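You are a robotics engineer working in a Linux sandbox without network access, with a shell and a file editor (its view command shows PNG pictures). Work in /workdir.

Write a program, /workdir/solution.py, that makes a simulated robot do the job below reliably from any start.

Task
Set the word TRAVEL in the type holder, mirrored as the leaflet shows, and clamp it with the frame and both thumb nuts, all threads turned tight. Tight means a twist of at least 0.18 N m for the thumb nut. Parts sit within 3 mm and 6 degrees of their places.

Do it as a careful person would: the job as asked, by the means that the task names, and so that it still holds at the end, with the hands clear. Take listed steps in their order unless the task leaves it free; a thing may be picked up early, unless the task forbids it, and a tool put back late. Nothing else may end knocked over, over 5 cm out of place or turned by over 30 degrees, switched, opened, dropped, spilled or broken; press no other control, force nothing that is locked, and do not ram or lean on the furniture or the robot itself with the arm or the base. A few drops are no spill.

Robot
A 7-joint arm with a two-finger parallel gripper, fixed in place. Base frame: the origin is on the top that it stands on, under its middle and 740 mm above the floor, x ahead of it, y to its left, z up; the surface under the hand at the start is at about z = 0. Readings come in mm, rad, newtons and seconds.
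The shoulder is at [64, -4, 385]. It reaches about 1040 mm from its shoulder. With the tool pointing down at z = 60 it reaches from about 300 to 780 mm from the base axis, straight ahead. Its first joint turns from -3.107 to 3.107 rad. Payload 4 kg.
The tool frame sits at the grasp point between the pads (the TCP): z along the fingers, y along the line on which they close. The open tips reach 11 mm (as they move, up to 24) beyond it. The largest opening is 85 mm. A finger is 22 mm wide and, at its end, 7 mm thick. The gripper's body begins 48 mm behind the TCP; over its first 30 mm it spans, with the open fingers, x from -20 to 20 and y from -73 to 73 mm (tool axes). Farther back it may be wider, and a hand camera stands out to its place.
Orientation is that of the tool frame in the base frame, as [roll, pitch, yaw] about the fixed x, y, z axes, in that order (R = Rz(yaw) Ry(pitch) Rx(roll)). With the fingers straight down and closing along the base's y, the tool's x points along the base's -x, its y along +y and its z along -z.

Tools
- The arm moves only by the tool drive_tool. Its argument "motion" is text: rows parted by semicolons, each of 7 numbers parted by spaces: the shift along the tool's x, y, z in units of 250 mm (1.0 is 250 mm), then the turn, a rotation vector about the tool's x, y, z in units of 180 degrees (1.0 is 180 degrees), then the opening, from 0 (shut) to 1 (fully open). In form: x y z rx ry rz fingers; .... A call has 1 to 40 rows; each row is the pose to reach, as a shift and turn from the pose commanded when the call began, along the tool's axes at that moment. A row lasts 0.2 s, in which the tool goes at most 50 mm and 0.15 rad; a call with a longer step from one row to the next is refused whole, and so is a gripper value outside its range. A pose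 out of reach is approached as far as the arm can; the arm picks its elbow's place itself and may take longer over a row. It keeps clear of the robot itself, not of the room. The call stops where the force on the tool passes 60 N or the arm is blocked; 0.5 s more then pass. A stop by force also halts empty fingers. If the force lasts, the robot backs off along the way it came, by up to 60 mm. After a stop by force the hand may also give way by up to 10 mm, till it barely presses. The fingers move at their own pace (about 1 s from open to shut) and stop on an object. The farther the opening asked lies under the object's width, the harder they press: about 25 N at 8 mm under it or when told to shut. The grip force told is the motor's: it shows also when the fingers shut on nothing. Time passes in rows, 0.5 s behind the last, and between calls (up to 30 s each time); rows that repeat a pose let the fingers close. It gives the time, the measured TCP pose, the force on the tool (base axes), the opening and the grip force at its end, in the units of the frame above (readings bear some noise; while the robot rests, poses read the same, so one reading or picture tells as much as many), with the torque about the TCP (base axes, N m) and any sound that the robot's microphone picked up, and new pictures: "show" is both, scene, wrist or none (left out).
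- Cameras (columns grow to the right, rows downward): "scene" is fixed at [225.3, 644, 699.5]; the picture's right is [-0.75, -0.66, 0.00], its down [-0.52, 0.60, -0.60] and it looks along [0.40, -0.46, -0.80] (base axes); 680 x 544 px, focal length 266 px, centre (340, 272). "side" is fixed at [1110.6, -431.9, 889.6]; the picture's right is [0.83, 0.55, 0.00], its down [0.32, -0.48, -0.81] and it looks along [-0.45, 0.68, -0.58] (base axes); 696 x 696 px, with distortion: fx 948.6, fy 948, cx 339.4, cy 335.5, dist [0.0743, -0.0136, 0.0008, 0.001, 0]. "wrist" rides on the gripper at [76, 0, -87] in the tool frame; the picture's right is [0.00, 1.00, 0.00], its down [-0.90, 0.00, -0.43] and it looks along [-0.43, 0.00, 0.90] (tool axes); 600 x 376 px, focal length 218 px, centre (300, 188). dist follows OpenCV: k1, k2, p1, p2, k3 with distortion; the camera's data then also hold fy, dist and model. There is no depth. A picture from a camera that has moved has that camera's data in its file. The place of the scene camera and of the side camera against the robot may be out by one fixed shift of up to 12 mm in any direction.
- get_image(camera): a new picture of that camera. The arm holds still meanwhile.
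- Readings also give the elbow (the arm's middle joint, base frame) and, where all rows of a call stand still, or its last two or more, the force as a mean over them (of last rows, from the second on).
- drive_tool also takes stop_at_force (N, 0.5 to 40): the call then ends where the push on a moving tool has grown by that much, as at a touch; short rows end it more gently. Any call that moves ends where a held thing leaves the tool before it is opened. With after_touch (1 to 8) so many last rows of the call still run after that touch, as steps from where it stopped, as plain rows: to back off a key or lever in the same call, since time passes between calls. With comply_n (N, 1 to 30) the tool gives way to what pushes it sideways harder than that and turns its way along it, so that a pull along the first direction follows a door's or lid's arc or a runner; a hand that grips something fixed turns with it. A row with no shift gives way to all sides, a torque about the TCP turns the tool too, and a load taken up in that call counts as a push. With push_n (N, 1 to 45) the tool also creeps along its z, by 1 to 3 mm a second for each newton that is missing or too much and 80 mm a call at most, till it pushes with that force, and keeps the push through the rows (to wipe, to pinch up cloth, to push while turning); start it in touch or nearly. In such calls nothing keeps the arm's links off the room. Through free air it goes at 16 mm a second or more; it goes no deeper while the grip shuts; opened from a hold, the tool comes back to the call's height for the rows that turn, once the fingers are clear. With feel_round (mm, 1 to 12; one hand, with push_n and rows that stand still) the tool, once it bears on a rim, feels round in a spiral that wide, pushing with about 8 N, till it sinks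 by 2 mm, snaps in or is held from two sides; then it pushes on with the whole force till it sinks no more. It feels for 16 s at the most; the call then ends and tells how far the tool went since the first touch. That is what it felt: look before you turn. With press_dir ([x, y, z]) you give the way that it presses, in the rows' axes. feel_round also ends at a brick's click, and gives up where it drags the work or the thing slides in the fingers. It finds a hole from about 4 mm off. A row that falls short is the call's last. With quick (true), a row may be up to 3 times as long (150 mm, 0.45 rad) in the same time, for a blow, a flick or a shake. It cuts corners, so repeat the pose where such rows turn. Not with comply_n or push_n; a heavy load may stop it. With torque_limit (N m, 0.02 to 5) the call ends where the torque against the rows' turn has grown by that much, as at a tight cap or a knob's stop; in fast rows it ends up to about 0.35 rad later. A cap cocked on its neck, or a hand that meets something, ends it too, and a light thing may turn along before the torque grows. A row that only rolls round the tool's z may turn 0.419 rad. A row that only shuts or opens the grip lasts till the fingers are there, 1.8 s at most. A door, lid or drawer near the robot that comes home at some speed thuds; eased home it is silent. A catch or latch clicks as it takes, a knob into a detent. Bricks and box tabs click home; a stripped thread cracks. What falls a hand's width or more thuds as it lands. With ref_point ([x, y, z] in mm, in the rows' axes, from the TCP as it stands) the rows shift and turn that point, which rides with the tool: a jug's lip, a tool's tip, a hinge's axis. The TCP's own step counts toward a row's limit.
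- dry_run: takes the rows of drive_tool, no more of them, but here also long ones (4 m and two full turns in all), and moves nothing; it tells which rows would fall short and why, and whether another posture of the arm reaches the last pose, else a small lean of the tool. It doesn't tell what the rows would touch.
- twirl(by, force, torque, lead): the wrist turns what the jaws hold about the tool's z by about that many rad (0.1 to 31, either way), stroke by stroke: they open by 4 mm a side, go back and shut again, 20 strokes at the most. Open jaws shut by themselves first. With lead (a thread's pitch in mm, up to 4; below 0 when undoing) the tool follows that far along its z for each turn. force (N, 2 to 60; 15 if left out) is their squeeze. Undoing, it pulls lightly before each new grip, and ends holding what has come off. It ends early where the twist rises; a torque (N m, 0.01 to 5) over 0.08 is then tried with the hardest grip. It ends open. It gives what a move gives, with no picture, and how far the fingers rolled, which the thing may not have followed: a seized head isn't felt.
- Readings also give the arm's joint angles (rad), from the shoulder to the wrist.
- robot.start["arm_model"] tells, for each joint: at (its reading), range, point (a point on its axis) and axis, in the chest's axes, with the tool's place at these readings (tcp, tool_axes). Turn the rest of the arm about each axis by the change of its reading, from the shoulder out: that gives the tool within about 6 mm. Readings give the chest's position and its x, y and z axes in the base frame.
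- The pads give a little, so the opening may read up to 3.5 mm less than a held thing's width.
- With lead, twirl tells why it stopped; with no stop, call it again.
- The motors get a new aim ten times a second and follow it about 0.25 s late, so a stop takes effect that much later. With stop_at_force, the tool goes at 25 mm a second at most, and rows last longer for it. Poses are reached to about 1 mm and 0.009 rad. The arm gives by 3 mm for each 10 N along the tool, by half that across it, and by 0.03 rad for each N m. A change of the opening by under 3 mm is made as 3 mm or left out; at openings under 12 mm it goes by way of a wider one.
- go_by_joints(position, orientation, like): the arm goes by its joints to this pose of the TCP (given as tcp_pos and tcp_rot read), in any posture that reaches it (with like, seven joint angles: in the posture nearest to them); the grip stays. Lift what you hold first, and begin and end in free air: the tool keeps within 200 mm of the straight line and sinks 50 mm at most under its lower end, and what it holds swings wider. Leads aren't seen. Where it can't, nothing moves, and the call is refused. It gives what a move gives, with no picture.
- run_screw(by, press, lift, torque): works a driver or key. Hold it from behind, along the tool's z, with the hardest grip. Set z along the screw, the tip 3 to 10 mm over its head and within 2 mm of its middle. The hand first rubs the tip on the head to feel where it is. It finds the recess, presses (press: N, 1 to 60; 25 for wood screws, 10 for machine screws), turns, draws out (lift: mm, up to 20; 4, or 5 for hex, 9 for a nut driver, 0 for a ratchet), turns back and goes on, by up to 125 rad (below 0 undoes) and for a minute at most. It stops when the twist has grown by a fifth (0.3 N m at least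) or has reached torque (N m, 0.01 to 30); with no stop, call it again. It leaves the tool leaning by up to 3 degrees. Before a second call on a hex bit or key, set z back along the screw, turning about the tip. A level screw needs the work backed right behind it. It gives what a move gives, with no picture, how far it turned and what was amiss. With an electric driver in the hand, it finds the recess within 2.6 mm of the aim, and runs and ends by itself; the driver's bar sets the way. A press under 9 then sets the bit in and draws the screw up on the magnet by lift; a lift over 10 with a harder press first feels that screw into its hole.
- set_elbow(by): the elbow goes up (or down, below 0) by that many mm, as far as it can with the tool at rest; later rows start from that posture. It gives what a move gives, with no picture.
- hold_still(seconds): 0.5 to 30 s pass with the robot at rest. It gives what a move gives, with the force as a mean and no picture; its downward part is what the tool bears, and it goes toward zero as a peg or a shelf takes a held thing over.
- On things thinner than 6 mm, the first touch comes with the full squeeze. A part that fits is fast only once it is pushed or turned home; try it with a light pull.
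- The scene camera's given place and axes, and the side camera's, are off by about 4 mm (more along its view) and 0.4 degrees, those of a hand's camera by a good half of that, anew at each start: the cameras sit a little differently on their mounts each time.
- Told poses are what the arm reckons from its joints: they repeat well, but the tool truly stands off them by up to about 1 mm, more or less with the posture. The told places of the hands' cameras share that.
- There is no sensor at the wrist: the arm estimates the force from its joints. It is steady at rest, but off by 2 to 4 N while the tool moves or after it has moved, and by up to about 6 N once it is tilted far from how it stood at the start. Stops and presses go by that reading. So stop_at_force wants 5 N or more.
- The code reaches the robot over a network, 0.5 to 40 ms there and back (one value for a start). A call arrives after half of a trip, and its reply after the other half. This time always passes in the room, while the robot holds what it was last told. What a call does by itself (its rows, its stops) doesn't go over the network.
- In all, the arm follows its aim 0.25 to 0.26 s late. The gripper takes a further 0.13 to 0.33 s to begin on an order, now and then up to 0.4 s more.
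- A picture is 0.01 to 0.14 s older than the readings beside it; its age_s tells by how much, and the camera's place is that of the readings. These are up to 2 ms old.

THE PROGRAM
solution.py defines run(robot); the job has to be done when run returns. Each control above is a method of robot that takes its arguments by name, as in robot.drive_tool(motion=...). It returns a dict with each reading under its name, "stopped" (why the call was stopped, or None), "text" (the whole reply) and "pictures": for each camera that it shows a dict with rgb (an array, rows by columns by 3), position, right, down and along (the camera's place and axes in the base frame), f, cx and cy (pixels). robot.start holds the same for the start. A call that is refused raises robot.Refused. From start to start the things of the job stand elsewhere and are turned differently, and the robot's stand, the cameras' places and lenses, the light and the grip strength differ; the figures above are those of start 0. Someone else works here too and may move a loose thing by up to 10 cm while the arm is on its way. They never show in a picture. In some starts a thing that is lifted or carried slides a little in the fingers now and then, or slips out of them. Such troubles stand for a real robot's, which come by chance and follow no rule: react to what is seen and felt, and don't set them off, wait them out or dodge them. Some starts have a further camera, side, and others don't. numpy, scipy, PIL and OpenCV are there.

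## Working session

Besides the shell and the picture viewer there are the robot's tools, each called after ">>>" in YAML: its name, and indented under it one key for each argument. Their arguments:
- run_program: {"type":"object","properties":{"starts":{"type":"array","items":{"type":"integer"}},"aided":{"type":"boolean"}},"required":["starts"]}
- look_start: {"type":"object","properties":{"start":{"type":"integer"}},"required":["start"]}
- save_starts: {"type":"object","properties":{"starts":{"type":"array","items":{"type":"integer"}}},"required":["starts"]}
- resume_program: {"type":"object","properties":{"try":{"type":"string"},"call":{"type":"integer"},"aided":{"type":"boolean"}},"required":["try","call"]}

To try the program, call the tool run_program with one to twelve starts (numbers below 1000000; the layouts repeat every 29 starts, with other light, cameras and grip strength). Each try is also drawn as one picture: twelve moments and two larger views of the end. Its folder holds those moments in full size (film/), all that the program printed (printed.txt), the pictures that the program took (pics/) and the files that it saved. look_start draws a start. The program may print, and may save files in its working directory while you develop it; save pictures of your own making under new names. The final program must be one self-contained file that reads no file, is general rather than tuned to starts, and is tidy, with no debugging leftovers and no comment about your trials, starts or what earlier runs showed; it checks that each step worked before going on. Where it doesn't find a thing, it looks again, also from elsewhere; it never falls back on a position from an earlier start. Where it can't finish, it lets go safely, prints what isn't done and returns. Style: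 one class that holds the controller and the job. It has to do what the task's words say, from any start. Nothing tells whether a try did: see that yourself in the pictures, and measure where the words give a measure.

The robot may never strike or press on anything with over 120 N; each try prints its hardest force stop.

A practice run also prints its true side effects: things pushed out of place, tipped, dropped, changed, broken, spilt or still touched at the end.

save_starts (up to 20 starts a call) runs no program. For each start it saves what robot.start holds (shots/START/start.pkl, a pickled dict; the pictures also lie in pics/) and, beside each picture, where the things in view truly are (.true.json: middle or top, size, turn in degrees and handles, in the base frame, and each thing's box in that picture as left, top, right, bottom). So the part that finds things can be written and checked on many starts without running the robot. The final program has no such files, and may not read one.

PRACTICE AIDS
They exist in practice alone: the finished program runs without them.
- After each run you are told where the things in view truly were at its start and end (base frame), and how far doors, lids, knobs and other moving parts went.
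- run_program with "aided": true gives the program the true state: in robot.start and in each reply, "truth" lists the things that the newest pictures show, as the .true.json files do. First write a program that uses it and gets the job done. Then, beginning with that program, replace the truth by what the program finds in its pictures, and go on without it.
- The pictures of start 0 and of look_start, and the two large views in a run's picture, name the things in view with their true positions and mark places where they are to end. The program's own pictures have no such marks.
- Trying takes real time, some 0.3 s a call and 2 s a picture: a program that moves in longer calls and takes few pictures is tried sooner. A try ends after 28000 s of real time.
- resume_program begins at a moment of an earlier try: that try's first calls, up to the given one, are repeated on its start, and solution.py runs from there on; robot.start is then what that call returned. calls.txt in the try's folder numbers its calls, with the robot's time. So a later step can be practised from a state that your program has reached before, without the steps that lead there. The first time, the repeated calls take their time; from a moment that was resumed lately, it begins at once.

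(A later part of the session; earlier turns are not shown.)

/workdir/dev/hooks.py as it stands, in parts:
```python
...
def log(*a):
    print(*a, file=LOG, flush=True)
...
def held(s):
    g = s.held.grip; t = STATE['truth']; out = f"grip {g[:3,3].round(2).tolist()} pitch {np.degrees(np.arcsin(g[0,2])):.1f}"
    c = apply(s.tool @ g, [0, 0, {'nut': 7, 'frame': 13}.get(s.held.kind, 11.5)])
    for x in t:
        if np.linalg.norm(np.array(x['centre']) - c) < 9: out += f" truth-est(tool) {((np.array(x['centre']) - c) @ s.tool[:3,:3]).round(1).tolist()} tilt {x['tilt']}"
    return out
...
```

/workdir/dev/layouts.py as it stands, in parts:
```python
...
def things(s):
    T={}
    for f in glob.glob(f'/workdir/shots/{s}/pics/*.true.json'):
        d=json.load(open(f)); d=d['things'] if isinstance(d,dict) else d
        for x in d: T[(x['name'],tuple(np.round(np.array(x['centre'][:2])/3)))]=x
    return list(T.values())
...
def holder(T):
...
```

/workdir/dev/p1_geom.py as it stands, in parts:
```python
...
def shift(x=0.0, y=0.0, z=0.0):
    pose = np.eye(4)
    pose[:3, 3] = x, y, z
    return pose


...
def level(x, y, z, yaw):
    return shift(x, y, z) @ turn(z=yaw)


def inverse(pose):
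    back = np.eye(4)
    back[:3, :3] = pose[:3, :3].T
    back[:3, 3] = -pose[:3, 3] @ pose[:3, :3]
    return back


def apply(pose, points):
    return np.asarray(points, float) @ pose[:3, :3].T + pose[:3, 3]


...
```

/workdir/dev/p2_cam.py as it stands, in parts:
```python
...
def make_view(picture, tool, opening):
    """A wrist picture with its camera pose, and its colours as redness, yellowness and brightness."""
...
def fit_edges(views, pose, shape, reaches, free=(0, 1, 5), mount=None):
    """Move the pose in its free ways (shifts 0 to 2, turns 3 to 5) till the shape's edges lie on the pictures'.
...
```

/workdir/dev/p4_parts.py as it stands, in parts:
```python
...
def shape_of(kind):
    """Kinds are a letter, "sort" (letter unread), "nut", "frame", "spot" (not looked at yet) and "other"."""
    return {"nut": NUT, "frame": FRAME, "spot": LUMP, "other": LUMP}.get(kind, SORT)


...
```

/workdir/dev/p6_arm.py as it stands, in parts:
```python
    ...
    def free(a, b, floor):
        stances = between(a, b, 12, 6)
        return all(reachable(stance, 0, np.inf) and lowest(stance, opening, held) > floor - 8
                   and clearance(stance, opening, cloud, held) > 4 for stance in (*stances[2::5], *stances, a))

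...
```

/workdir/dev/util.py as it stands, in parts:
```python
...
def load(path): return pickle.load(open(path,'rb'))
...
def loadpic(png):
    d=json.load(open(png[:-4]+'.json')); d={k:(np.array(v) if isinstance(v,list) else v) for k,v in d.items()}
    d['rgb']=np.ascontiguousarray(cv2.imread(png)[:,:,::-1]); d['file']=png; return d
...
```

>>> run_program:
  starts: [0]
  aided: true

```text
start 0: the program ran to its end; ended at 510 s after 339 calls; force stops 0; side effects: type nut1 is still touched; picture: runs/014_start0/film.png
truly, at the start (base frame, mm): letter t sort middle [399.0, 274.0, 18.0], turned 42.0 degrees; letter r sort middle [326.0, 181.0, 12.0], turned -38.0 degrees; letter a sort middle [417.0, 318.0, 18.0], turned 148.0 degrees; letter v sort middle [620.0, 317.0, 12.0], turned 46.0 degrees; letter e sort middle [494.0, 155.0, 12.0], turned -124.0 degrees; letter l sort middle [609.0, 396.0, 12.0], turned -117.0 degrees; clamp frame middle [570.0, 569.0, 13.0], turned -89.0 degrees; thumb nut middle [581.0, 745.0, 7.0], turned 125.0 degrees; thumb nut middle [537.0, 384.0, 7.0], turned -149.0 degrees; knobbed cover middle [335.0, 85.0, 9.0], turned -90.0 degrees; long divider middle [275.0, -5.0, 19.0], turned 0.0 degrees; cross divider middle [275.0, -45.0, 19.0], turned 0.0 degrees; cross divider middle [275.0, -85.0, 19.0], turned 0.0 degrees; divider rest middle [275.0, -65.0, 7.0], turned -90.0 degrees; cross divider middle [275.0, -125.0, 19.0], turned 0.0 degrees; type board middle [480.0, 285.0, 5.0], turned 90.0 degrees
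truly, at the end (base frame, mm): letter t sort middle [455.0, 541.0, 42.0], turned 90.0 degrees; letter r sort middle [455.0, 525.0, 42.0], turned 90.0 degrees; letter a sort middle [455.0, 509.0, 42.0], turned 90.0 degrees; letter v sort middle [455.0, 493.0, 42.0], turned 90.0 degrees; letter e sort middle [455.0, 477.0, 42.0], turned 90.0 degrees; letter l sort middle [455.0, 460.0, 42.0], turned 90.0 degrees; clamp frame middle [454.0, 501.0, 37.0], turned -90.0 degrees; thumb nut middle [581.0, 745.0, 7.0], turned 125.0 degrees; thumb nut middle [455.0, 595.0, 42.0], turned -15.0 degrees; leaflet middle [201.0, 493.0, 133.0], turned 93.0 degrees; letter f sort middle [452.0, 309.0, 18.0], turned 90.0 degrees; letter k sort middle [564.0, 309.0, 18.0], turned 90.0 degrees; type board middle [480.0, 285.0, 5.0], turned 90.0 degrees
^^^^^^^^^^^^^^^^^^^^^^^^^^^^^^^^^^^^^^^^^^^^^^
  File "solution.py", line 778, in drive
    self.reply = self.robot.drive_tool(motion=motion, **options)
                 ~~~~~~~~~~~~~~~~~~~~~^^^^^^^^^^^^^^^^^^^^^^^^^^
  File "solution.py", line 1458, in f
    STATE['n'] += 1; r = getattr(s.r, n)(**k)
                         ~~~~~~~~~~~~~~~^^^^^
           ~~~~~~~~~~~~^^
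Refused: row 1 steps farther than a row can; nothing moved

cpu 20 t 510 calls 339 pics 93
```

```bash
cd /workdir; sed -n '/^start_nut/,$p' runs/014_start0/log.txt | cut -c1-260 | head -90
```

```text
start_nut [1] t=481 call=320 pic=89
  fetch [nut, <(4, 4)>] t=481 call=320 pic=89
    find [nut] t=481 call=320 pic=89
      examine [[536.9, 384.3, 7.0]] t=481 call=320 pic=89
      -> [<nut [-115.8, -81.9, 0.0] -90.0>] 
    -> <nut [-115.8, -81.9, 0.0] -90.0> 
    pick [<nut [-115.8, -81.9, 0.0] -90.0>, [536.4, 384.7, 27.4, 45.0, 0.0], 26, 38] t=486 call=325 pic=91
      feel [[0, 0, -31.98]] t=491 call=328 pic=91
      -> -0.05 tcp(H) [-115.6, -81.8, 27.3] F(H) [-0.7, -0.8, -0.4] w 38.1 
  measure_held [] t=495 call=330 pic=91
  -> 0.89 grip [-0.03, 0.0, 27.5] pitch 0.0 truth-est(tool) [-0.1, -0.3, 0.0] tilt 0
  measure_held [] t=504 call=334 pic=92
  -> 0.85 grip [-0.03, 0.0, 29.01] pitch 0.0 truth-est(tool) [1.5, -0.1, -1.2] tilt 0
  feel [[0, 0, -12]] t=505 call=336 pic=93
  -> 2.51 tcp(H) [94.7, -1.2, 63.1] F(H) [-2.9, -1.2, 3.4] w 25.2 
      STOP stopped in row 4: the torque grew by the amount asked; the commanded pose is now the measured one 25.2
!! start_nut: row 1 steps farther than a row can; nothing moved
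Traceback (most recent call last):
  File "solution.py", line 1469, in run
    job.work()
    ~~~~~~~~^^
  File "solution.py", line 1391, in work
    step()
    ~~~~^^
  File "solution.py", line 1375, in <lambda>
    steps.append((f"start the {name} nut", lambda side=side: self.start_nut(side)))
                                                             ~~~~~~~~~~~~~~^^^^^^
  File "solution.py", line 1426, in g
    r = f(self, *a, **k)
  File "solution.py", line 1323, in start_nut
    self.drive([stance_at(twist, rest - NUT_PITCH * (140 - twist) / 360) for twist in twists], torque_limit=0.2)
    ~~~~~~~~~~^^^^^^^^^^^^^^^^^^^^^^^^^^^^^^^^^^^^^^^^^^^^^^^^^^^^^^^^^^^^^^^^^^^^^^^^^^^^^^^^^^^^^^^^^^^^^^^^^^
  File "solution.py", line 778, in drive
    self.reply = self.robot.drive_tool(motion=motion, **options)
                 ~~~~~~~~~~~~~~~~~~~~~^^^^^^^^^^^^^^^^^^^^^^^^^^
  File "solution.py", line 1458, in f
    STATE['n'] += 1; r = getattr(s.r, n)(**k)
                         ~~~~~~~~~~~~~~~^^^^^
Refused: row 1 steps farther than a row can; nothing moved
```

```bash
cd /workdir && ls runs/014_start0/pics | head -5; cat > /tmp/h.py <<'E'
exec(open('/workdir/dev/lib.py').read())
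import glob
run=sys.argv[1]
H=pickle.load(open(run+'/held.pkl','rb'))
files=sorted(glob.glob(run+'/pics/*wrist.png'))
print(len(files),files[:2],[h['pic'] for h in H])
tiles=[]
for h in H:
    im=cv2.imread(files[h['pic']-1+(len(files)-int(sys.argv[2]))])
    tiles.append(cv2.resize(im[160:280,260:340],None,fx=2,fy=2,interpolation=cv2.INTER_CUBIC))
n=len(tiles)//2
cv2.imwrite('/tmp/o.png',np.vstack([np.hstack(tiles[0::2][:n]),np.hstack(tiles[1::2][:n])]))
E
python /tmp/h.py runs/014_start0 93
```

```text
000_scene.json
000_scene.png
000_side.json
000_side.png
000_wrist.json
94 ['runs/014_start0/pics/000_wrist.png', 'runs/014_start0/pics/009_wrist.png'] [30, 31, 38, 39, 44, 45, 50, 51, 56, 57, 75, 76, 77, 86, 87, 92, 93]
```

View /tmp/o.png

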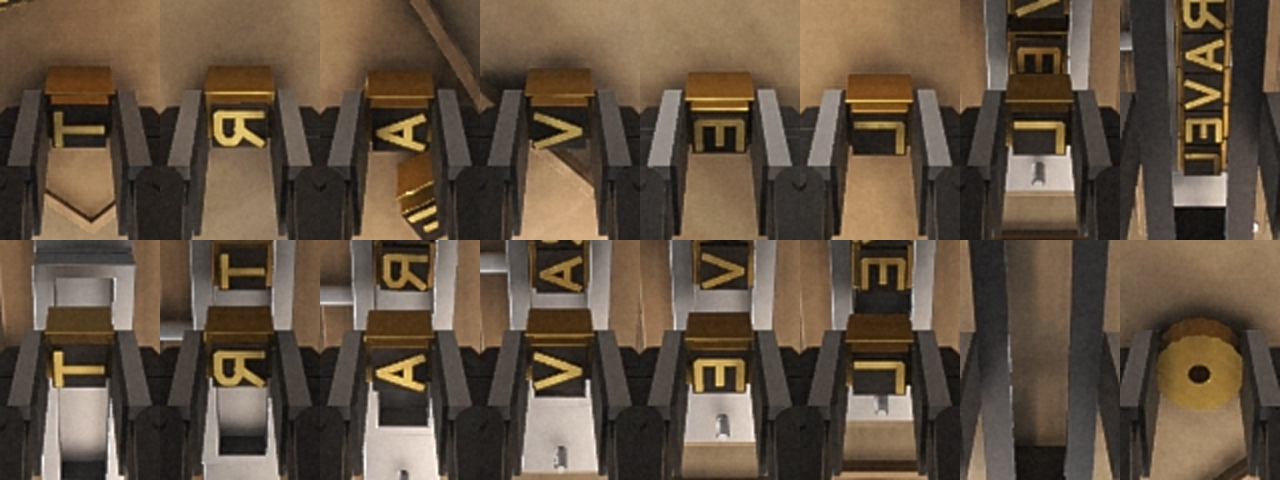

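```bash
cd /workdir && grep -A1 measure_held runs/014_start0/log.txt | grep grip | cut -c1-150; grep -n -B3 -A22 "Trouble\|!!" runs/014_start0/log.txt | head -0; grep -n "^set_sort\|^lay\|^start_nut" runs/014_start0/log.txt; sed -n '/fetch \[L/,/check_holder/p' runs/014_start0/log.txt | cut -c1-200
```

```text
  -> 0.83 grip [4.38, 0.0, 32.8] pitch 0.0 truth-est(tool) [-0.6, -0.0, -0.5] tilt 0
  -> 0.87 grip [4.38, 0.0, 33.77] pitch 0.0 truth-est(tool) [0.4, 0.1, -0.4] tilt 0
  -> 0.94 grip [4.81, 0.0, 31.99] pitch 0.0 truth-est(tool) [0.9, 0.5, -0.5] tilt 0
  -> 0.83 grip [4.81, 0.0, 33.24] pitch 0.0 truth-est(tool) [0.7, -0.3, -1.2] tilt 0
  -> 0.94 grip [4.52, 0.0, 32.0] pitch 0.0 truth-est(tool) [0.4, -0.4, -0.5] tilt 0
  -> 0.96 grip [4.52, 0.0, 31.37] pitch 0.0 truth-est(tool) [-0.4, -0.0, 1.0] tilt 0
  -> 0.93 grip [3.41, 0.0, 33.51] pitch 0.0 truth-est(tool) [0.2, -0.3, -0.5] tilt 0
  -> 0.98 grip [3.41, 0.0, 34.0] pitch 0.0 truth-est(tool) [0.5, -0.3, -0.4] tilt 1
  -> 0.87 grip [4.24, 0.0, 32.21] pitch 0.0 truth-est(tool) [-0.0, 0.3, -0.5] tilt 0
  -> 0.83 grip [4.24, 0.0, 31.92] pitch 0.0 truth-est(tool) [-1.0, -0.4, 0.4] tilt 1
  -> 0.85 grip [3.98, 0.0, 32.11] pitch 0.0 truth-est(tool) [-0.4, 0.2, -0.5] tilt 0
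  -> 0.79 grip [3.98, 0.0, 31.63] pitch 0.0 truth-est(tool) [-1.2, -0.6, 0.7] tilt 1
  -> 0.78 grip [3.98, 0.0, 31.2] pitch 0.0 truth-est(tool) [-1.4, 0.0, 1.0] tilt 0
  -> 0.84 grip [0.06, 0.0, 42.2] pitch 0.0 truth-est(tool) [0.8, 0.2, 0.0] tilt 0
  -> 0.82 grip [0.69, -0.17, 42.92] pitch 0.1 truth-est(tool) [0.5, 0.3, -0.5] tilt 0
  -> 0.89 grip [-0.03, 0.0, 27.5] pitch 0.0 truth-est(tool) [-0.1, -0.3, 0.0] tilt 0
  -> 0.85 grip [-0.03, 0.0, 29.01] pitch 0.0 truth-est(tool) [1.5, -0.1, -1.2] tilt 0
8:set_sort [] t=61 call=36 pic=15
41:set_sort [] t=127 call=93 pic=33
64:set_sort [] t=170 call=125 pic=41
85:set_sort [] t=205 call=148 pic=47
106:set_sort [] t=244 call=174 pic=53
127:set_sort [] t=297 call=202 pic=59
177:lay_frame [] t=410 call=277 pic=79
209:start_nut [1] t=481 call=320 pic=89
  fetch [L, <(4, 4)>] t=297 call=202 pic=59
    find [L] t=297 call=202 pic=59
      examine [[334.1, 84.3, 14.5]] t=297 call=202 pic=59
        recognise_fallen [[<view>, <view>], [337.1, 87.3, 0.0]] t=303 call=207 pic=61
        -> <other [-413.1, 117.6, 0.0] -90.0> 
      -> [<other [-413.1, 117.6, 0.0] -90.0>] 
      survey [] t=303 call=207 pic=61
      -> None <spot [381.2, 201.1, 0.0] -90.0>0.02 <spot [-386.1, 189.5, 0.0] -90.0>0.13 <spot [345.2, 165.2, 0.0] -90.0>0.04 <spot [396.1, 153.2, 0.0] -90.0>0.02 <spot [-416.1, 120.6, 0.0] -90.0>0.28
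      examine [[615.8, 479.9, 14.5]] t=324 call=223 pic=68
      -> [<L [-23.3, -166.0, 0.0] 153.9>] 
    -> <L [-23.3, -166.0, 0.0] 153.9> 
    shift_part [<L [-23.3, -166.0, 0.0] 153.9>] t=330 call=228 pic=70
      carry [<L [-23.3, -166.0, 0.0] 153.9>, [619.6, 475.5, 30.2, 63.9, 5.0], 20, 32, [514.7, 290.8, 30.2, -11.1, 5.0]] t=335 call=232 pic=72
        pick [<L [-23.3, -166.0, 0.0] 153.9>, [619.6, 475.5, 30.2, 63.9, 5.0], 20, 32] t=335 call=232 pic=72
          feel [[0, 0, -31.88]] t=340 call=234 pic=72
          -> -0.22 tcp(H) [-25.1, -165.4, 30.0] F(H) [-2.6, -0.8, -0.9] w 31.8 
        feel [[0, 0, -35]] t=350 call=239 pic=72
        -> 7.39 tcp(H) [-209.4, -59.9, 36.6] F(H) [-2.5, -0.6, -0.3] w 19.9 stopped in row 23: the force on the tool
        release [] t=356 call=240 pic=72
        -> <L [-209.8, -62.1, 5.6] 78.7> tcp(H) [-209.1, -59.7, 67.2] F(H) [-0.4, -0.9, -0.9] w 28.0 
    find [L] t=358 call=242 pic=72
      examine [[516.6, 290.7, 19.3]] t=358 call=242 pic=72
      -> [<L [-209.6, -61.5, 6.0] 78.6>] 
    -> <L [-209.6, -61.5, 6.0] 78.6> 
    pick [<L [-209.6, -61.5, 6.0] 78.6>, [520.5, 289.9, 38.3, 168.7, 0.0], 20, 32] t=362 call=247 pic=74
      feel [[0, 0, -32.03]] t=370 call=250 pic=74
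      -> -0.20 tcp(H) [-210.6, -65.9, 38.1] F(H) [-1.2, -1.3, 0.4] w 32.5 
  measure_held [] t=374 call=252 pic=74
  -> 0.85 grip [3.98, 0.0, 32.11] pitch 0.0 truth-est(tool) [-0.4, 0.2, -0.5] tilt 0
  measure_held [] t=380 call=255 pic=75
  -> 0.79 grip [3.98, 0.0, 31.63] pitch 0.0 truth-est(tool) [-1.2, -0.6, 0.7] tilt 1
  feel [[0, 0, -10.84]] t=381 call=257 pic=76
  -> -0.23 tcp(H) [-46.2, 0.3, 76.4] F(H) [-1.9, -0.1, -0.5] w 19.9 
  feel [[-0.0, 6.0, 0.0]] t=383 call=258 pic=76
  -> 2.09 tcp(H) [-42.2, 0.1, 76.1] F(H) [-5.9, -0.1, -1.6] w 19.9 
  feel [[0, 0, -8.30]] t=387 call=260 pic=76
  -> 2.80 tcp(H) [-42.1, -0.9, 70.6] F(H) [-6.2, -1.0, 1.6] w 19.9 
  measure_held [] t=391 call=263 pic=76
  -> 0.78 grip [3.98, 0.0, 31.2] pitch 0.0 truth-est(tool) [-1.4, 0.0, 1.0] tilt 0
  feel [[0, 0, -11.00]] t=392 call=265 pic=77
  -> -0.10 tcp(H) [-46.4, 1.3, 76.1] F(H) [-2.0, -1.5, -1.1] w 19.9 
  feel [[-0.0, 6.0, 0.0]] t=394 call=266 pic=77
  -> 1.74 tcp(H) [-42.1, 1.1, 75.8] F(H) [-5.9, -1.0, 0.1] w 19.9 
  feel [[0, 0, -8.00]] t=398 call=268 pic=77
  -> 1.00 tcp(H) [-42.2, -0.6, 68.8] F(H) [-4.5, -1.6, 0.9] w 19.9 
  release [] t=400 call=269 pic=77
  -> <L [-38.3, -0.7, 37.6] -0.4> tcp(H) [-41.2, 1.1, 98.6] F(H) [-1.0, -0.8, 0.6] w 28.0 
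check_holder [] t=402 call=271 pic=77
```

```bash
cd /workdir
cat > dev/exp_nut.py <<'E'
import numpy as np, json
def run(robot):
    P=json.load(open('/workdir/dev/exp.json'))
    def rows(R,**k):
        r=robot.drive_tool(motion='; '.join(f"{x/250:.5f} {y/250:.5f} {z/250:.5f} 0 0 {a/180:.5f} {g/85:.4f}" for x,y,z,a,g in R),**k); return r
    def show(n,r): print(n,r['tcp_pos'],'F',r['wrist_force'],'M',r['moment'],'w',r['gripper_width'],'q7',r['joint angles'][6],(r['stopped'] or '')[:45])
    def nut():
        t=robot.get_image(camera='wrist')['truth']; t=t['things'] if isinstance(t,dict) else t
        print('  nut',[(x['centre'],x['tilt'],x.get('yaw',x.get('turn'))) for x in t if 'nut' in x['name'] and x['centre'][1]<700])
    for dx,dy in P['offs']:
        show('off',rows([(dx,dy,0,0,0)]*3))
        r=rows([(0,0,k,0,0) for k in range(1,13)],stop_at_force=5); show('touch',r); nut()
        for n in P['turns']:
            r=rows([(0,0,a/360,a,0) for a in np.arange(7,n+1,7)]); show(f'turn{n}',r)
        nut()
        r=rows([(0,0,-k*0.7,0,0) for k in range(1,12)],stop_at_force=9); show('pull',r); nut()
        if r['stopped']: break
        for n in P['turns']: r=rows([(0,0,0,-a,0) for a in np.arange(7,n+1,7)])
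    for k in range(P['twirls']):
        r=robot.twirl(by=25,force=15,torque=0.35,lead=1); show('twirl',r); print('  ',[l for l in r['text'].split('\n') if ':' not in l[:16]][:3]); nut()
E
cp dev/exp_nut.py solution.py; echo '{"offs":[[-1,0]],"turns":[140,140],"twirls":3}' > dev/exp.json; python -c "
import json;print(json.load(open('shots/0/pics/000_wrist.true.json')) if 0 else '')"; ls shots/0 shots/0/pics; head -c 500 shots/0/pics/000_scene.true.json
```

```text
shots/0:
pics
start.pkl

shots/0/pics:
000_scene.json
000_scene.png
000_scene.true.json
000_side.json
000_side.png
000_side.true.json
000_wrist.json
000_wrist.png
000_wrist.true.json
{"time_s": 0.0, "things": [{"name": "letter t sort", "centre": [399.0, 274.0, 18.0], "size": [16.0, 20.0, 23.0], "yaw": 42.0, "tilt": 0, "foot_top_z": [6.0, 29.0], "box": [372, 304, 379, 313]}, {"name": "letter r sort", "centre": [326.0, 181.0, 12.0], "size": [16.0, 20.0, 23.0], "yaw": -38.0, "tilt": 0, "foot_top_z": [0.0, 23.0], "box": [409, 299, 418, 307]}, {"name": "letter a sort", "centre": [417.0, 318.0, 18.0], "size": [16.0, 20.0, 23.0], "yaw": 148.0, "tilt": 0, "foot_top_z": [6.0, 29.0], 
```

>>> resume_program:
  try: "014_start0"
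  call: 336
  aided: true

```text
start 0: the program ran to its end; ended at 716 s after 14 calls; force stops 0; side effects: none; picture: runs/015_start0/film.png
truly, at the start (base frame, mm): letter t sort middle [399.0, 274.0, 18.0], turned 42.0 degrees; letter r sort middle [326.0, 181.0, 12.0], turned -38.0 degrees; letter a sort middle [417.0, 318.0, 18.0], turned 148.0 degrees; letter v sort middle [620.0, 317.0, 12.0], turned 46.0 degrees; letter e sort middle [494.0, 155.0, 12.0], turned -124.0 degrees; letter l sort middle [609.0, 396.0, 12.0], turned -117.0 degrees; clamp frame middle [570.0, 569.0, 13.0], turned -89.0 degrees; thumb nut middle [581.0, 745.0, 7.0], turned 125.0 degrees; thumb nut middle [537.0, 384.0, 7.0], turned -149.0 degrees; knobbed cover middle [335.0, 85.0, 9.0], turned -90.0 degrees; long divider middle [275.0, -5.0, 19.0], turned 0.0 degrees; cross divider middle [275.0, -45.0, 19.0], turned 0.0 degrees; cross divider middle [275.0, -85.0, 19.0], turned 0.0 degrees; divider rest middle [275.0, -65.0, 7.0], turned -90.0 degrees; cross divider middle [275.0, -125.0, 19.0], turned 0.0 degrees; type board middle [480.0, 285.0, 5.0], turned 90.0 degrees
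truly, at the end (base frame, mm): letter t sort middle [455.0, 541.0, 42.0], turned 90.0 degrees; letter r sort middle [455.0, 525.0, 42.0], turned 90.0 degrees; letter a sort middle [455.0, 509.0, 42.0], turned 90.0 degrees; letter v sort middle [455.0, 493.0, 42.0], turned 90.0 degrees; letter e sort middle [455.0, 477.0, 42.0], turned 90.0 degrees; letter l sort middle [455.0, 460.0, 42.0], turned 90.0 degrees; clamp frame middle [454.0, 501.0, 37.0], turned -90.0 degrees; thumb nut middle [581.0, 745.0, 7.0], turned 125.0 degrees; thumb nut middle [455.0, 595.0, 36.0], turned -3.0 degrees; leaflet middle [201.0, 493.0, 133.0], turned 93.0 degrees; letter f sort middle [452.0, 309.0, 18.0], turned 90.0 degrees; letter k sort middle [564.0, 309.0, 18.0], turned 90.0 degrees; type board middle [480.0, 285.0, 5.0], turned 90.0 degrees
off [455.5, 596.0, 72.1] F [0.6, -2.3, -0.6] M [0.24, 0.01, 0.01] w 25.2 q7 2.374 
touch [455.8, 595.3, 63.1] F [0.3, -4.6, 3.6] M [-0.03, -0.05, 0.0] w 25.2 q7 2.374 
  nut [([455.0, 595.0, 42.0], 0, 1.0)]
turn140 [455.2, 594.9, 62.2] F [-1.1, -5.9, 4.1] M [0.19, -0.08, -0.01] w 25.2 q7 0.014 
turn140 [455.3, 595.5, 61.7] F [0.6, -4.1, 3.3] M [0.09, 0.18, -0.09] w 25.2 q7 -2.339 
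  nut [([455.0, 595.0, 41.0], 0, 82.0)]
pull [455.3, 595.5, 61.7] F [1.3, -1.9, -0.5] M [0.14, 0.16, -0.09] w 25.2 q7 -2.337 stopped in row 11: the force on the tool chan
  nut [([455.0, 595.0, 41.0], 0, 82.0)]
twirl [455.3, 594.9, 59.6] F [1.6, -0.9, 0.4] M [0.09, 0.18, -0.21] w 38.5 q7 -2.702 
   []
  nut [([455.0, 595.0, 39.0], 0, 62.0)]
twirl [455.1, 594.6, 57.2] F [1.1, -1.8, -0.5] M [0.31, 0.24, 0.19] w 38.5 q7 -2.712 
   []
  nut [([455.0, 595.0, 37.0], 0, 61.0)]
twirl [455.6, 595.0, 55.4] F [-0.2, -1.5, -1.1] M [0.34, -0.04, -0.04] w 38.5 q7 -0.819 
   []
  nut [([455.0, 595.0, 36.0], 0, -3.0)]
```

```bash
cd /workdir && echo '{"offs":[[3,0],[-1,0],[-1,0],[-1,0],[-1,0]],"turns":[140,140],"twirls":0}' > dev/exp.json
```

```text
(no output)
```

>>> resume_program:
  try: "014_start0"
  call: 336
  aided: true

```text
start 0: the program ran to its end; ended at 546 s after 18 calls; force stops 0; side effects: type nut1 is still touched; picture: runs/016_start0/film.png
truly, at the start (base frame, mm): letter t sort middle [399.0, 274.0, 18.0], turned 42.0 degrees; letter r sort middle [326.0, 181.0, 12.0], turned -38.0 degrees; letter a sort middle [417.0, 318.0, 18.0], turned 148.0 degrees; letter v sort middle [620.0, 317.0, 12.0], turned 46.0 degrees; letter e sort middle [494.0, 155.0, 12.0], turned -124.0 degrees; letter l sort middle [609.0, 396.0, 12.0], turned -117.0 degrees; clamp frame middle [570.0, 569.0, 13.0], turned -89.0 degrees; thumb nut middle [581.0, 745.0, 7.0], turned 125.0 degrees; thumb nut middle [537.0, 384.0, 7.0], turned -149.0 degrees; knobbed cover middle [335.0, 85.0, 9.0], turned -90.0 degrees; long divider middle [275.0, -5.0, 19.0], turned 0.0 degrees; cross divider middle [275.0, -45.0, 19.0], turned 0.0 degrees; cross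 divider middle [275.0, -85.0, 19.0], turned 0.0 degrees; divider rest middle [275.0, -65.0, 7.0], turned -90.0 degrees; cross divider middle [275.0, -125.0, 19.0], turned 0.0 degrees; type board middle [480.0, 285.0, 5.0], turned 90.0 degrees
truly, at the end (base frame, mm): letter t sort middle [455.0, 541.0, 42.0], turned 90.0 degrees; letter r sort middle [455.0, 525.0, 42.0], turned 90.0 degrees; letter a sort middle [455.0, 509.0, 42.0], turned 90.0 degrees; letter v sort middle [455.0, 493.0, 42.0], turned 90.0 degrees; letter e sort middle [455.0, 477.0, 42.0], turned 90.0 degrees; letter l sort middle [455.0, 460.0, 42.0], turned 90.0 degrees; clamp frame middle [454.0, 501.0, 37.0], turned -90.0 degrees; thumb nut middle [581.0, 745.0, 7.0], turned 125.0 degrees; thumb nut middle [455.0, 595.0, 42.0], turned 82.0 degrees; leaflet middle [201.0, 493.0, 133.0], turned 93.0 degrees; letter f sort middle [452.0, 309.0, 18.0], turned 90.0 degrees; letter k sort middle [564.0, 309.0, 18.0], turned 90.0 degrees; type board middle [480.0, 285.0, 5.0], turned 90.0 degrees
off [451.2, 594.9, 72.3] F [1.3, -2.5, -1.5] M [0.33, 0.1, -0.11] w 25.2 q7 2.363 
touch [451.2, 594.9, 64.0] F [-0.2, -1.4, 1.0] M [0.1, -0.16, 0.02] w 25.2 q7 2.363 stopped in row 12: the force on the tool chan
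  nut [([450.0, 594.0, 43.0], 0, 2.0)]
turn140 [451.6, 594.5, 63.9] F [0.1, -1.2, -0.6] M [0.29, -0.13, -0.05] w 25.2 q7 0.019 
turn140 [451.3, 595.2, 64.0] F [0.3, -2.1, 3.5] M [0.13, -0.08, -0.18] w 25.2 q7 -2.34 
  nut [([451.0, 594.0, 43.0], 0, 82.0)]
pull [451.4, 594.8, 70.4] F [-0.4, -1.2, -0.3] M [0.09, -0.17, -0.16] w 25.2 q7 -2.337 
  nut [([452.0, 594.0, 50.0], 0, 82.0)]
off [452.5, 595.3, 70.0] F [0.0, -1.1, -0.8] M [0.24, -0.05, -0.1] w 25.2 q7 2.351 
touch [452.7, 595.7, 63.8] F [0.5, -2.2, -0.8] M [0.26, -0.01, 0.11] w 25.2 q7 2.351 stopped in row 12: the force on the tool chan
  nut [([452.0, 595.0, 43.0], 0, 1.0)]
turn140 [451.9, 595.3, 64.0] F [0.1, -2.1, -0.5] M [0.21, 0.01, 0.03] w 25.2 q7 -0.003 
turn140 [455.1, 596.2, 63.0] F [6.3, 1.8, -2.4] M [0.18, 0.0, -0.05] w 25.2 q7 -2.353 
  nut [([455.0, 595.0, 42.0], 0, 82.0)]
pull [455.1, 596.2, 63.0] F [4.1, 0.5, -1.5] M [0.07, 0.17, -0.05] w 25.2 q7 -2.354 stopped in row 8: the force on the tool chang
  nut [([455.0, 595.0, 42.0], 0, 82.0)]
```

```bash
cd /workdir
cat dev/layouts.py; python - <<'E'
exec(open('/workdir/dev/lib.py').read())
import layouts
for s in layouts.STARTS:
    T=layouts.things(s); H=layouts.holder(T)
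    if isinstance(H,tuple) or np.shape(H)!=(4,4): H=level(H[0],H[1],0,H[2])
    items=T.items() if isinstance(T,dict) else [(t['name'],t) for t in T]
    out=[]
    for n,t in items:
        if not any(k in t['name'] for k in ('letter','nut','frame')):
            out.append(f"{t['name'][:7]}{np.round(apply(inverse(H),t['centre'])).astype(int).tolist()}")
    if s%3==0: print(s,'base',np.round(apply(inverse(H),[0,0,0]))[:2],' '.join(out).replace(', ',','))
E
```

```text
import json,glob,numpy as np,cv2,pickle
def things(s):
    T={}
    for f in glob.glob(f'/workdir/shots/{s}/pics/*.true.json'):
        d=json.load(open(f)); d=d['things'] if isinstance(d,dict) else d
        for x in d: T[(x['name'],tuple(np.round(np.array(x['centre'][:2])/3)))]=x
    return list(T.values())
CANDS=[((455,500),90),((455,400),90),((450,-455),0)]+[(c,45) for c in [(569.2,-73.6),(604.5,-38.2),(639.9,-2.9),(533.8,-108.9),(675.2,32.5),(392.4,527.5)]]
def holder(T):
    best=None
    for H,hy in CANDS:
        H=np.array(H,float); a=np.radians(hy); u=np.array([np.cos(a),np.sin(a)]); v=np.array([-u[1],u[0]]); c=0
        for t in T:
            p=np.array(t['centre'][:2])
            if t['name']=='type board': c+=10*np.linalg.norm(H-215*u-25*v-p)
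            if t['name']=='leaflet': c+=min(400,np.linalg.norm(H-40*u+255*v-p))+5*min(40,abs(t['yaw']-hy))
            if t['name']=='clamp frame': c+=np.linalg.norm(H+50*u-120*v-p)+5*abs((t['yaw']-hy+90)%180-90)
        if best is None or c<best[0]: best=(c,H,hy,u,v)
    return best[1:]
STARTS=[s for s in range(29) if s!=14]+[43]
if __name__=='__main__':
    import sys; sys.path.insert(0,'dev')
    from util import sheet
    ims=[]
    for s in STARTS:
        T=things(s); H,hy,u,v=holder(T); k=.36
        im=np.full((330,400,3),235,np.uint8)
        def px(p):
            d=np.asarray(p,float)[...,:2]-H; return np.stack([250+k*d@u,150-k*d@v],-1).round().astype(np.int32)
        def box(c,sz,yaw,col,th=1):
            a=np.radians(yaw); e=np.array([np.cos(a),np.sin(a)]); f=np.array([-e[1],e[0]])
            P=np.array([np.array(c[:2])+i*e*sz[0]/2+j*f*sz[1]/2 for i,j in((-1,-1),(1,-1),(1,1),(-1,1))])
            cv2.polylines(im,[px(P)],True,col,th) if th>0 else cv2.fillPoly(im,[px(P)],col)
        box(H,(250,74),hy,(90,90,90)); box(H+80*v,(22,80),hy,(0,0,200),-1)
        cv2.circle(im,tuple(px([60,0]).tolist()),int(50*k),(0,0,0),2); cv2.circle(im,tuple(px([60,0]).tolist()),int(720*k),(255,170,170),1);cv2.circle(im,tuple(px([60,0]).tolist()),int(250*k),(255,170,170),1)
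        for t in T:
            n=t['name']
            if 'sort' in n: box(t['centre'],t['size'],t['yaw'],(0,140,200),-1); cv2.putText(im,n[7].upper()+('*' if t['tilt'] else ''),tuple((px(t['centre'])+[3,-3]).tolist()),0,.35,(0,0,0))
            elif 'nut' in n: cv2.circle(im,tuple(px(t['centre']).tolist()),5,(0,160,0),-1)
            elif 'frame' in n: box(t['centre'],t['size'],t['yaw'],(0,0,0),-1)
            elif n in('type board','leaflet'): box(t['centre'],t['size'],t['yaw'],(200,0,0))
            else: box(t['centre'],t['size'],t['yaw'],(180,100,180))
        cv2.putText(im,str(s),(5,20),0,.6,(0,0,0),2); cv2.rectangle(im,(0,0),(399,329),(0,0,0)); ims.append(im)
    sheet(ims,5)Traceback (most recent call last):
  File "<stdin>", line 5, in <module>
  File "/workdir/dev/p1_geom.py", line 34, in level
    return shift(x, y, z) @ turn(z=yaw)
           ~~~~~^^^^^^^^^
  File "/workdir/dev/p1_geom.py", line 23, in shift
    pose[:3, 3] = x, y, z
    ~~~~^^^^^^^
ValueError: setting an array element with a sequence. The requested array would exceed the maximum number of dimension of 1.
```

```bash
cd /workdir && cat >> dev/lib.py <<'E'
def true_holder(s):
    import layouts
    T=layouts.things(s); c,hy,_,_=layouts.holder(T); return T,level(c[0],c[1],0,hy)
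E
python - <<'E'
exec(open('/workdir/dev/lib.py').read())
import layouts
for s in layouts.STARTS:
    T,H=true_holder(s); out=[]
    for t in T:
        if any(k in t['name'] for k in ('knob','long','board','leaflet')):
            out.append(f"{t['name'][:4]}{np.round(apply(inverse(H),t['centre'])).astype(int).tolist()}")
    print(s,'base',np.round(apply(inverse(H),[0,0,0]))[:2],' '.join(sorted(out)).replace(', ',','))
print({t['name']:t['size'] for s in layouts.STARTS for t in true_holder(s)[0] if 'sort' not in t['name']})
E
ls runs/013_start0/pics | sed -n '1,60p' | grep png | tr '\n' ' '
```

```text
0 base [-500.  455.] knob[-415,120,9] long[-505,180,19] type[-215,-25,5]
1 base [-350.  455.] knob[-415,119,9] leaf[-63,242,133] type[-215,-26,5]
2 base [-400.  454.] leaf[-86,247,133] type[-216,-26,5]
3 base [-500.  455.] knob[-415,120,9] long[-505,180,19] type[-209,-20,5]
4 base [-350.  455.] knob[-415,119,9] long[-505,179,19] type[-215,-26,5]
5 base [-650.  -96.] knob[-416,119,9] leaf[-12,260,133] type[-216,-26,5]
6 base [-450.  455.] leaf[-9,259,133]
7 base [-400.  455.] leaf[-5,275,133] type[-215,-25,5]
8 base [-500.  454.] leaf[-54,237,133] type[-208,-34,5]
9 base [-400.  455.] leaf[-21,278,133]
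10 base [-400.  455.] knob[-415,120,9] leaf[-14,252,133] type[-234,-16,5]
11 base [-500.  455.] knob[-415,120,9] leaf[-82,256,133] long[-505,180,19] type[-215,-25,5]
12 base [-500.  454.] knob[-465,119,9] long[-555,179,19]
13 base [-500.  455.] knob[-415,120,9] long[-505,180,19] type[-215,-25,5]
15 base [-300.  454.] leaf[29,251,133] type[-199,-36,5]
16 base [-300.  454.] leaf[-20,254,133] type[-215,-26,5]
17 base [-400.  454.] knob[-365,119,9] type[-192,-19,5]
18 base [-350.  455.] leaf[0,233,133] type[-215,-26,5]
19 base [-400.  454.] leaf[-75,234,133]
20 base [-500.  455.] knob[-415,120,9] long[-505,180,19] type[-215,-25,5]
21 base [-300.  454.] knob[-366,119,9] long[-455,179,19] type[-195,-53,5]
22 base [-450.  455.] knob[-415,119,9] leaf[-73,258,133] type[-198,-21,5]
23 base [-350.  455.] leaf[-16,247,133] type[-215,-26,5]
24 base [-500.  455.] leaf[-42,275,133]
25 base [-450.  455.] leaf[-78,264,133]
26 base [-400.  454.] knob[-415,120,9] long[-506,179,19] type[-216,-26,5]
27 base [-450.  455.] knob[-415,119,9] leaf[-54,276,133] type[-218,-16,5]
28 base [-450.  455.] knob[-415,120,9] long[-505,180,19]
43 base [-400.  454.] leaf[-2,276,133]
{'clamp frame': [220.0, 36.0, 26.0], 'thumb nut': [26.0, 26.0, 14.0], 'knobbed cover': [58.0, 49.0, 18.0], 'long divider': [258.0, 4.0, 28.0], 'cross divider': [135.0, 4.0, 28.0], 'divider rest': [150.0, 90.0, 14.0], 'type board': [112.0, 250.0, 9.0], 'leaflet': [420.0, 193.0, 265.0], 'stud box': [58.0, 49.0, 20.0], 'cufflink pad': [58.0, 49.0, 26.0]}
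000_scene.png 000_side.png 000_wrist.png 009_wrist.png 012_wrist.png 015_wrist.png 018_wrist.png 021_wrist.png 024_wrist.png 026_wrist.png 029_wrist.png 033_wrist.png 035_wrist.png 037_wrist.png 040_wrist.png 042_wrist.png 045_wrist.png 048_wrist.png 052_wrist.png 055_wrist.png 060_wrist.png 063_wrist.png 066_wrist.png 068_wrist.png 070_wrist.png 072_wrist.png 075_wrist.png 077_wrist.png 080_wrist.png 083_wrist.png 
```

```bash
cd /workdir && python - <<'E'
exec(open('/workdir/dev/lib.py').read())
f=sorted(glob.glob('runs/013_start0/pics/*wrist.png'))
ims=[cv2.imread(f[i]) for i in (11,12,13,14)]
cv2.imwrite('/tmp/o.png',np.vstack([np.hstack(ims[:2]),np.hstack(ims[2:])]))
E
```

```text
(no output)
```

View /tmp/o.png

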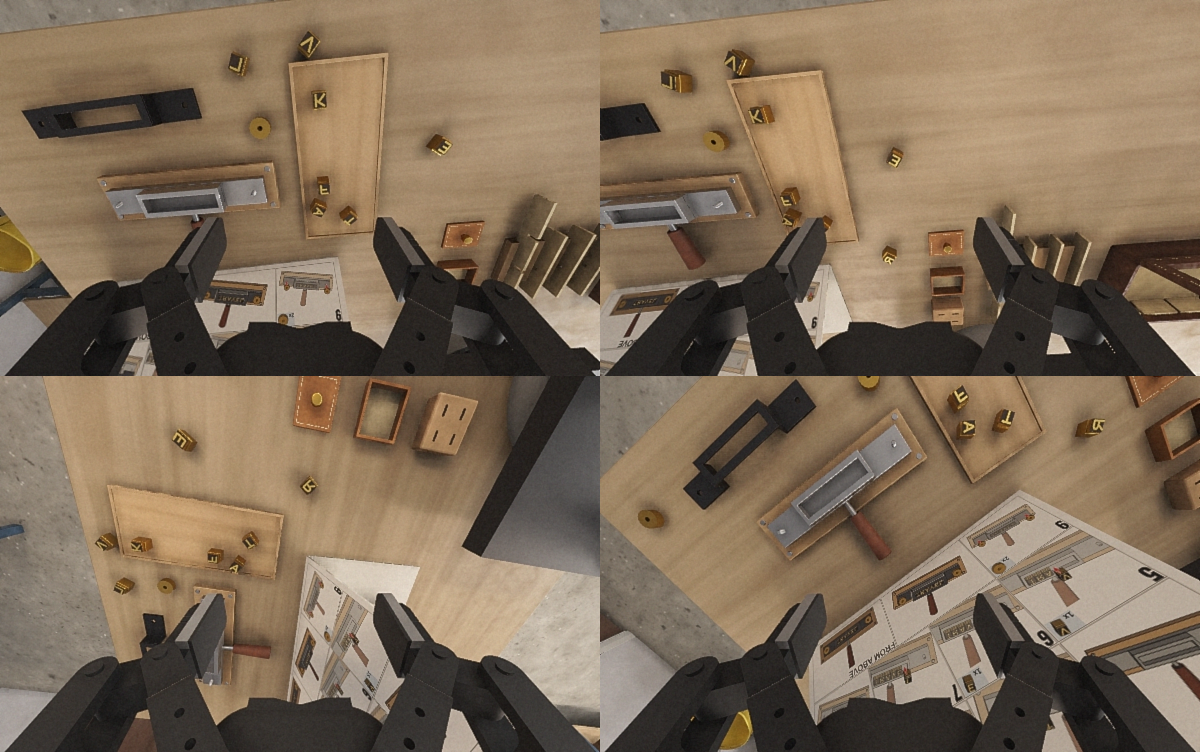

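```bash
cd /workdir && python - <<'E'
exec(open('/workdir/dev/lib.py').read())
import layouts
P=[]
for s in layouts.STARTS:
    T,H=true_holder(s)
    for t in T:
        if any(k in t['name'] for k in ('letter','nut','frame')):
            P.append((s,t['name'][7] if 'letter' in t['name'] else t['name'][-3:],*np.round(apply(inverse(H),t['centre'])).astype(int).tolist()))
for i,rev in ((2,0),(2,1),(3,0),(3,1)): print(sorted(P,key=lambda p:p[i],reverse=rev)[:7])
# absolute in-hand fits on first pictures
for run in ('runs/013_start0','runs/014_start0'):
    Hh=pickle.load(open(run+'/held.pkl','rb')); files=sorted(glob.glob(run+'/pics/*wrist.png'))
    for h in Hh:
        if h['kind'] not in ('frame','nut'): continue
        pic=loadpic(files[h['pic']][:-4]) if 0 else None
        rgb=cv2.imread(files[h['pic']])[:,:,::-1]; j=json.load(open(files[h['pic']][:-3]+'json'))
        c=h['camera']; v=make_view(dict(rgb=rgb,position=c[:3,3],right=c[:3,0],down=c[:3,1],along=c[:3,2],f=j['f'],cx=j['cx'],cy=j['cy']),h['tool'],h['w'])
        v.free[3:-60,3:-3]=True
        for d in (0,3,-3):
            g=h['grip']; sh=shape_of(h['kind'])
            p,_,sc=fit_edges([v],h['tool']@shift(d,0,d)@g,sh,(10,6,4,3,2,2),(0,1,2,4) if h['kind']=='frame' else (0,1))
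            q=inverse(h['tool'])@p
            print(run[5:8],h['kind'],g[:3,3].round(1),d,q[:3,3].round(2),np.degrees(np.arcsin(q[2,0])).round(1),round(sc,2))
E
```

```text
[(12, 'a', -427, -172, 12), (27, 'r', -400, -37, 12), (12, 'v', -397, -67, 12), (13, 'r', -391, -82, 12), (25, 'l', -382, 35, 12), (1, 't', -374, -109, 12), (22, 'v', -372, -21, 12)]
[(17, 'nut', 323, -30, 7), (21, 'nut', 288, 114, 7), (4, 'nut', 270, -21, 7), (6, 'nut', 256, -7, 7), (19, 'nut', 256, 54, 7), (5, 'nut', 255, -129, 7), (17, 'nut', 248, -99, 7)]
[(16, 'r', -83, -197, 12), (3, 'nut', 62, -189, 7), (23, 'ame', -49, -187, 13), (28, 't', -63, -186, 12), (17, 't', -98, -183, 12), (4, 'r', -288, -181, 12), (11, 'r', -306, -181, 12)]
[(28, 'a', -278, 241, 12), (5, 'e', -265, 198, 12), (6, 'l', -257, 198, 12), (23, 'r', -290, 184, 12), (19, 'a', -328, 167, 12), (18, 't', -282, 141, 12), (7, 't', -21, 140, 12)]
013 frame [ 0.   0.  41.6] 0 [-0.06 -0.72 42.4 ] -0.1 0.83
013 frame [ 0.   0.  41.6] 3 [-0.06 -0.72 42.4 ] -0.1 0.83
013 frame [ 0.   0.  41.6] -3 [-0.06 -0.72 42.4 ] -0.1 0.83
013 frame [ 0.   0.  41.6] 0 [-0.12 -0.75 43.38] -0.2 0.76
013 frame [ 0.   0.  41.6] 3 [-0.11 -0.75 43.38] -0.2 0.76
013 frame [ 0.   0.  41.6] -3 [-0.12 -0.75 43.38] -0.2 0.76
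013 nut [ 0.2  0.  26.9] 0 [-0.44 -0.69 26.9 ] 0.0 0.89
013 nut [ 0.2  0.  26.9] 3 [-2.52 -0.71 29.9 ] 0.0 0.8
013 nut [ 0.2  0.  26.9] -3 [ 1.76 -0.81 23.9 ] 0.0 0.74
013 nut [-0.1  0.  26.9] 0 [ 0.59  0.31 26.9 ] 0.0 0.87
013 nut [-0.1  0.  26.9] 3 [-1.52  0.19 29.9 ] 0.0 0.89
013 nut [-0.1  0.  26.9] -3 [ 2.7   0.21 23.9 ] 0.0 0.66
014 frame [ 0.1  0.  42.2] 0 [-0.06 -0.32 42.87] -0.3 0.84
014 frame [ 0.1  0.  42.2] 3 [-0.07 -0.32 42.87] -0.3 0.84
014 frame [ 0.1  0.  42.2] -3 [-0.06 -0.32 42.87] -0.3 0.84
014 frame [ 0.1  0.  42.2] 0 [ 0.57 -0.5  43.58] -0.2 0.81
014 frame [ 0.1  0.  42.2] 3 [ 0.57 -0.5  43.58] -0.2 0.81
014 frame [ 0.1  0.  42.2] -3 [ 0.57 -0.5  43.58] -0.2 0.82
014 nut [-0.1  0.  27.5] 0 [ 0.03 -0.59 27.5 ] -0.0 0.89
014 nut [-0.1  0.  27.5] 3 [-2.04 -0.51 30.5 ] -0.0 0.87
014 nut [-0.1  0.  27.5] -3 [ 2.13 -0.64 24.5 ] -0.0 0.65
014 nut [-0.   0.  27.5] 0 [ 1.1   0.14 27.5 ] -0.0 0.85
014 nut [-0.   0.  27.5] 3 [-1.05  0.23 30.5 ] -0.0 0.89
014 nut [-0.   0.  27.5] -3 [ 3.14  0.07 24.5 ] -0.0 0.59
```

```bash
cd /workdir && ls runs/013_start0 runs/013_start0/film | tr '\n' ' '; python - <<'E'
import pickle,glob
for f in ['runs/009_start1/log.pkl','runs/008_start1/log.pkl']:
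    try: L=pickle.load(open(f,'rb'))
    except Exception as e: print(e); continue
    seen=set()
    for r in L:
        t=r.get('text','') if isinstance(r,dict) else ''
        if 'twist' in t or 'rolled' in t:
            k=t[:60]
            if len(seen)<3 and k not in seen: seen.add(k); print('---',t[:700])
E
grep -h -i "twist\|rolled\|hold nothing" runs/00[89]*/printed.txt | cut -c1-330 | sort | uniq | head -8
```

```text
runs/013_start0: calls.txt film film.png held.pkl log.txt pics printed.txt solution.py  runs/013_start0/film: 00_0s.png 01_24s.png 02_48s.png 03_81s.png 04_103s.png 05_131s.png 06_167s.png 07_217s.png 08_273s.png 09_360s.png 10_452s.png 11_532s.png [Errno 2] No such file or directory: 'runs/009_start1/log.pkl'
['fingers rolled: 12.566', 'strokes: 5']
['fingers rolled: 15.882', 'strokes: 6']
['fingers rolled: 8.762', 'strokes: 5', 'stopped: the twist at the wrist rose to the torque asked for']
['stops so far: 1, the hardest at 67 N', 'fingers rolled: 0.0', 'strokes: 0', 'stopped: the jaws are shut, and hold nothing']
start 169.1 60.5 M 0.13 F 0.7 w 38.5 0.1 yaw 169.2 -2.733  [(37.0, -112.0)] ['fingers rolled: 12.566']
twirl .05 230.6 58.6 M 0.17 F 1.6 w 38.5 0.1 yaw -109.1 -1.504 the twist at the wrist rose to the torque asked for [(36.0, 87.0)] ['fingers rolled: 8.901']
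twirl .05 242.8 58.4 M 0.16 F -0.8 w 38.5 0.1 yaw -109.0 -1.504 the twist at the wrist rose to the torque asked for [(36.0, 86.0)] ['fingers rolled: 0.0']
twirl 0.1 254.7 58.4 M 0.1 F -0.1 w 38.5 0.0 yaw -108.9 -1.503 the twist at the wrist rose to the torque asked for [(36.0, 85.0)] ['fingers rolled: 0.0']
```

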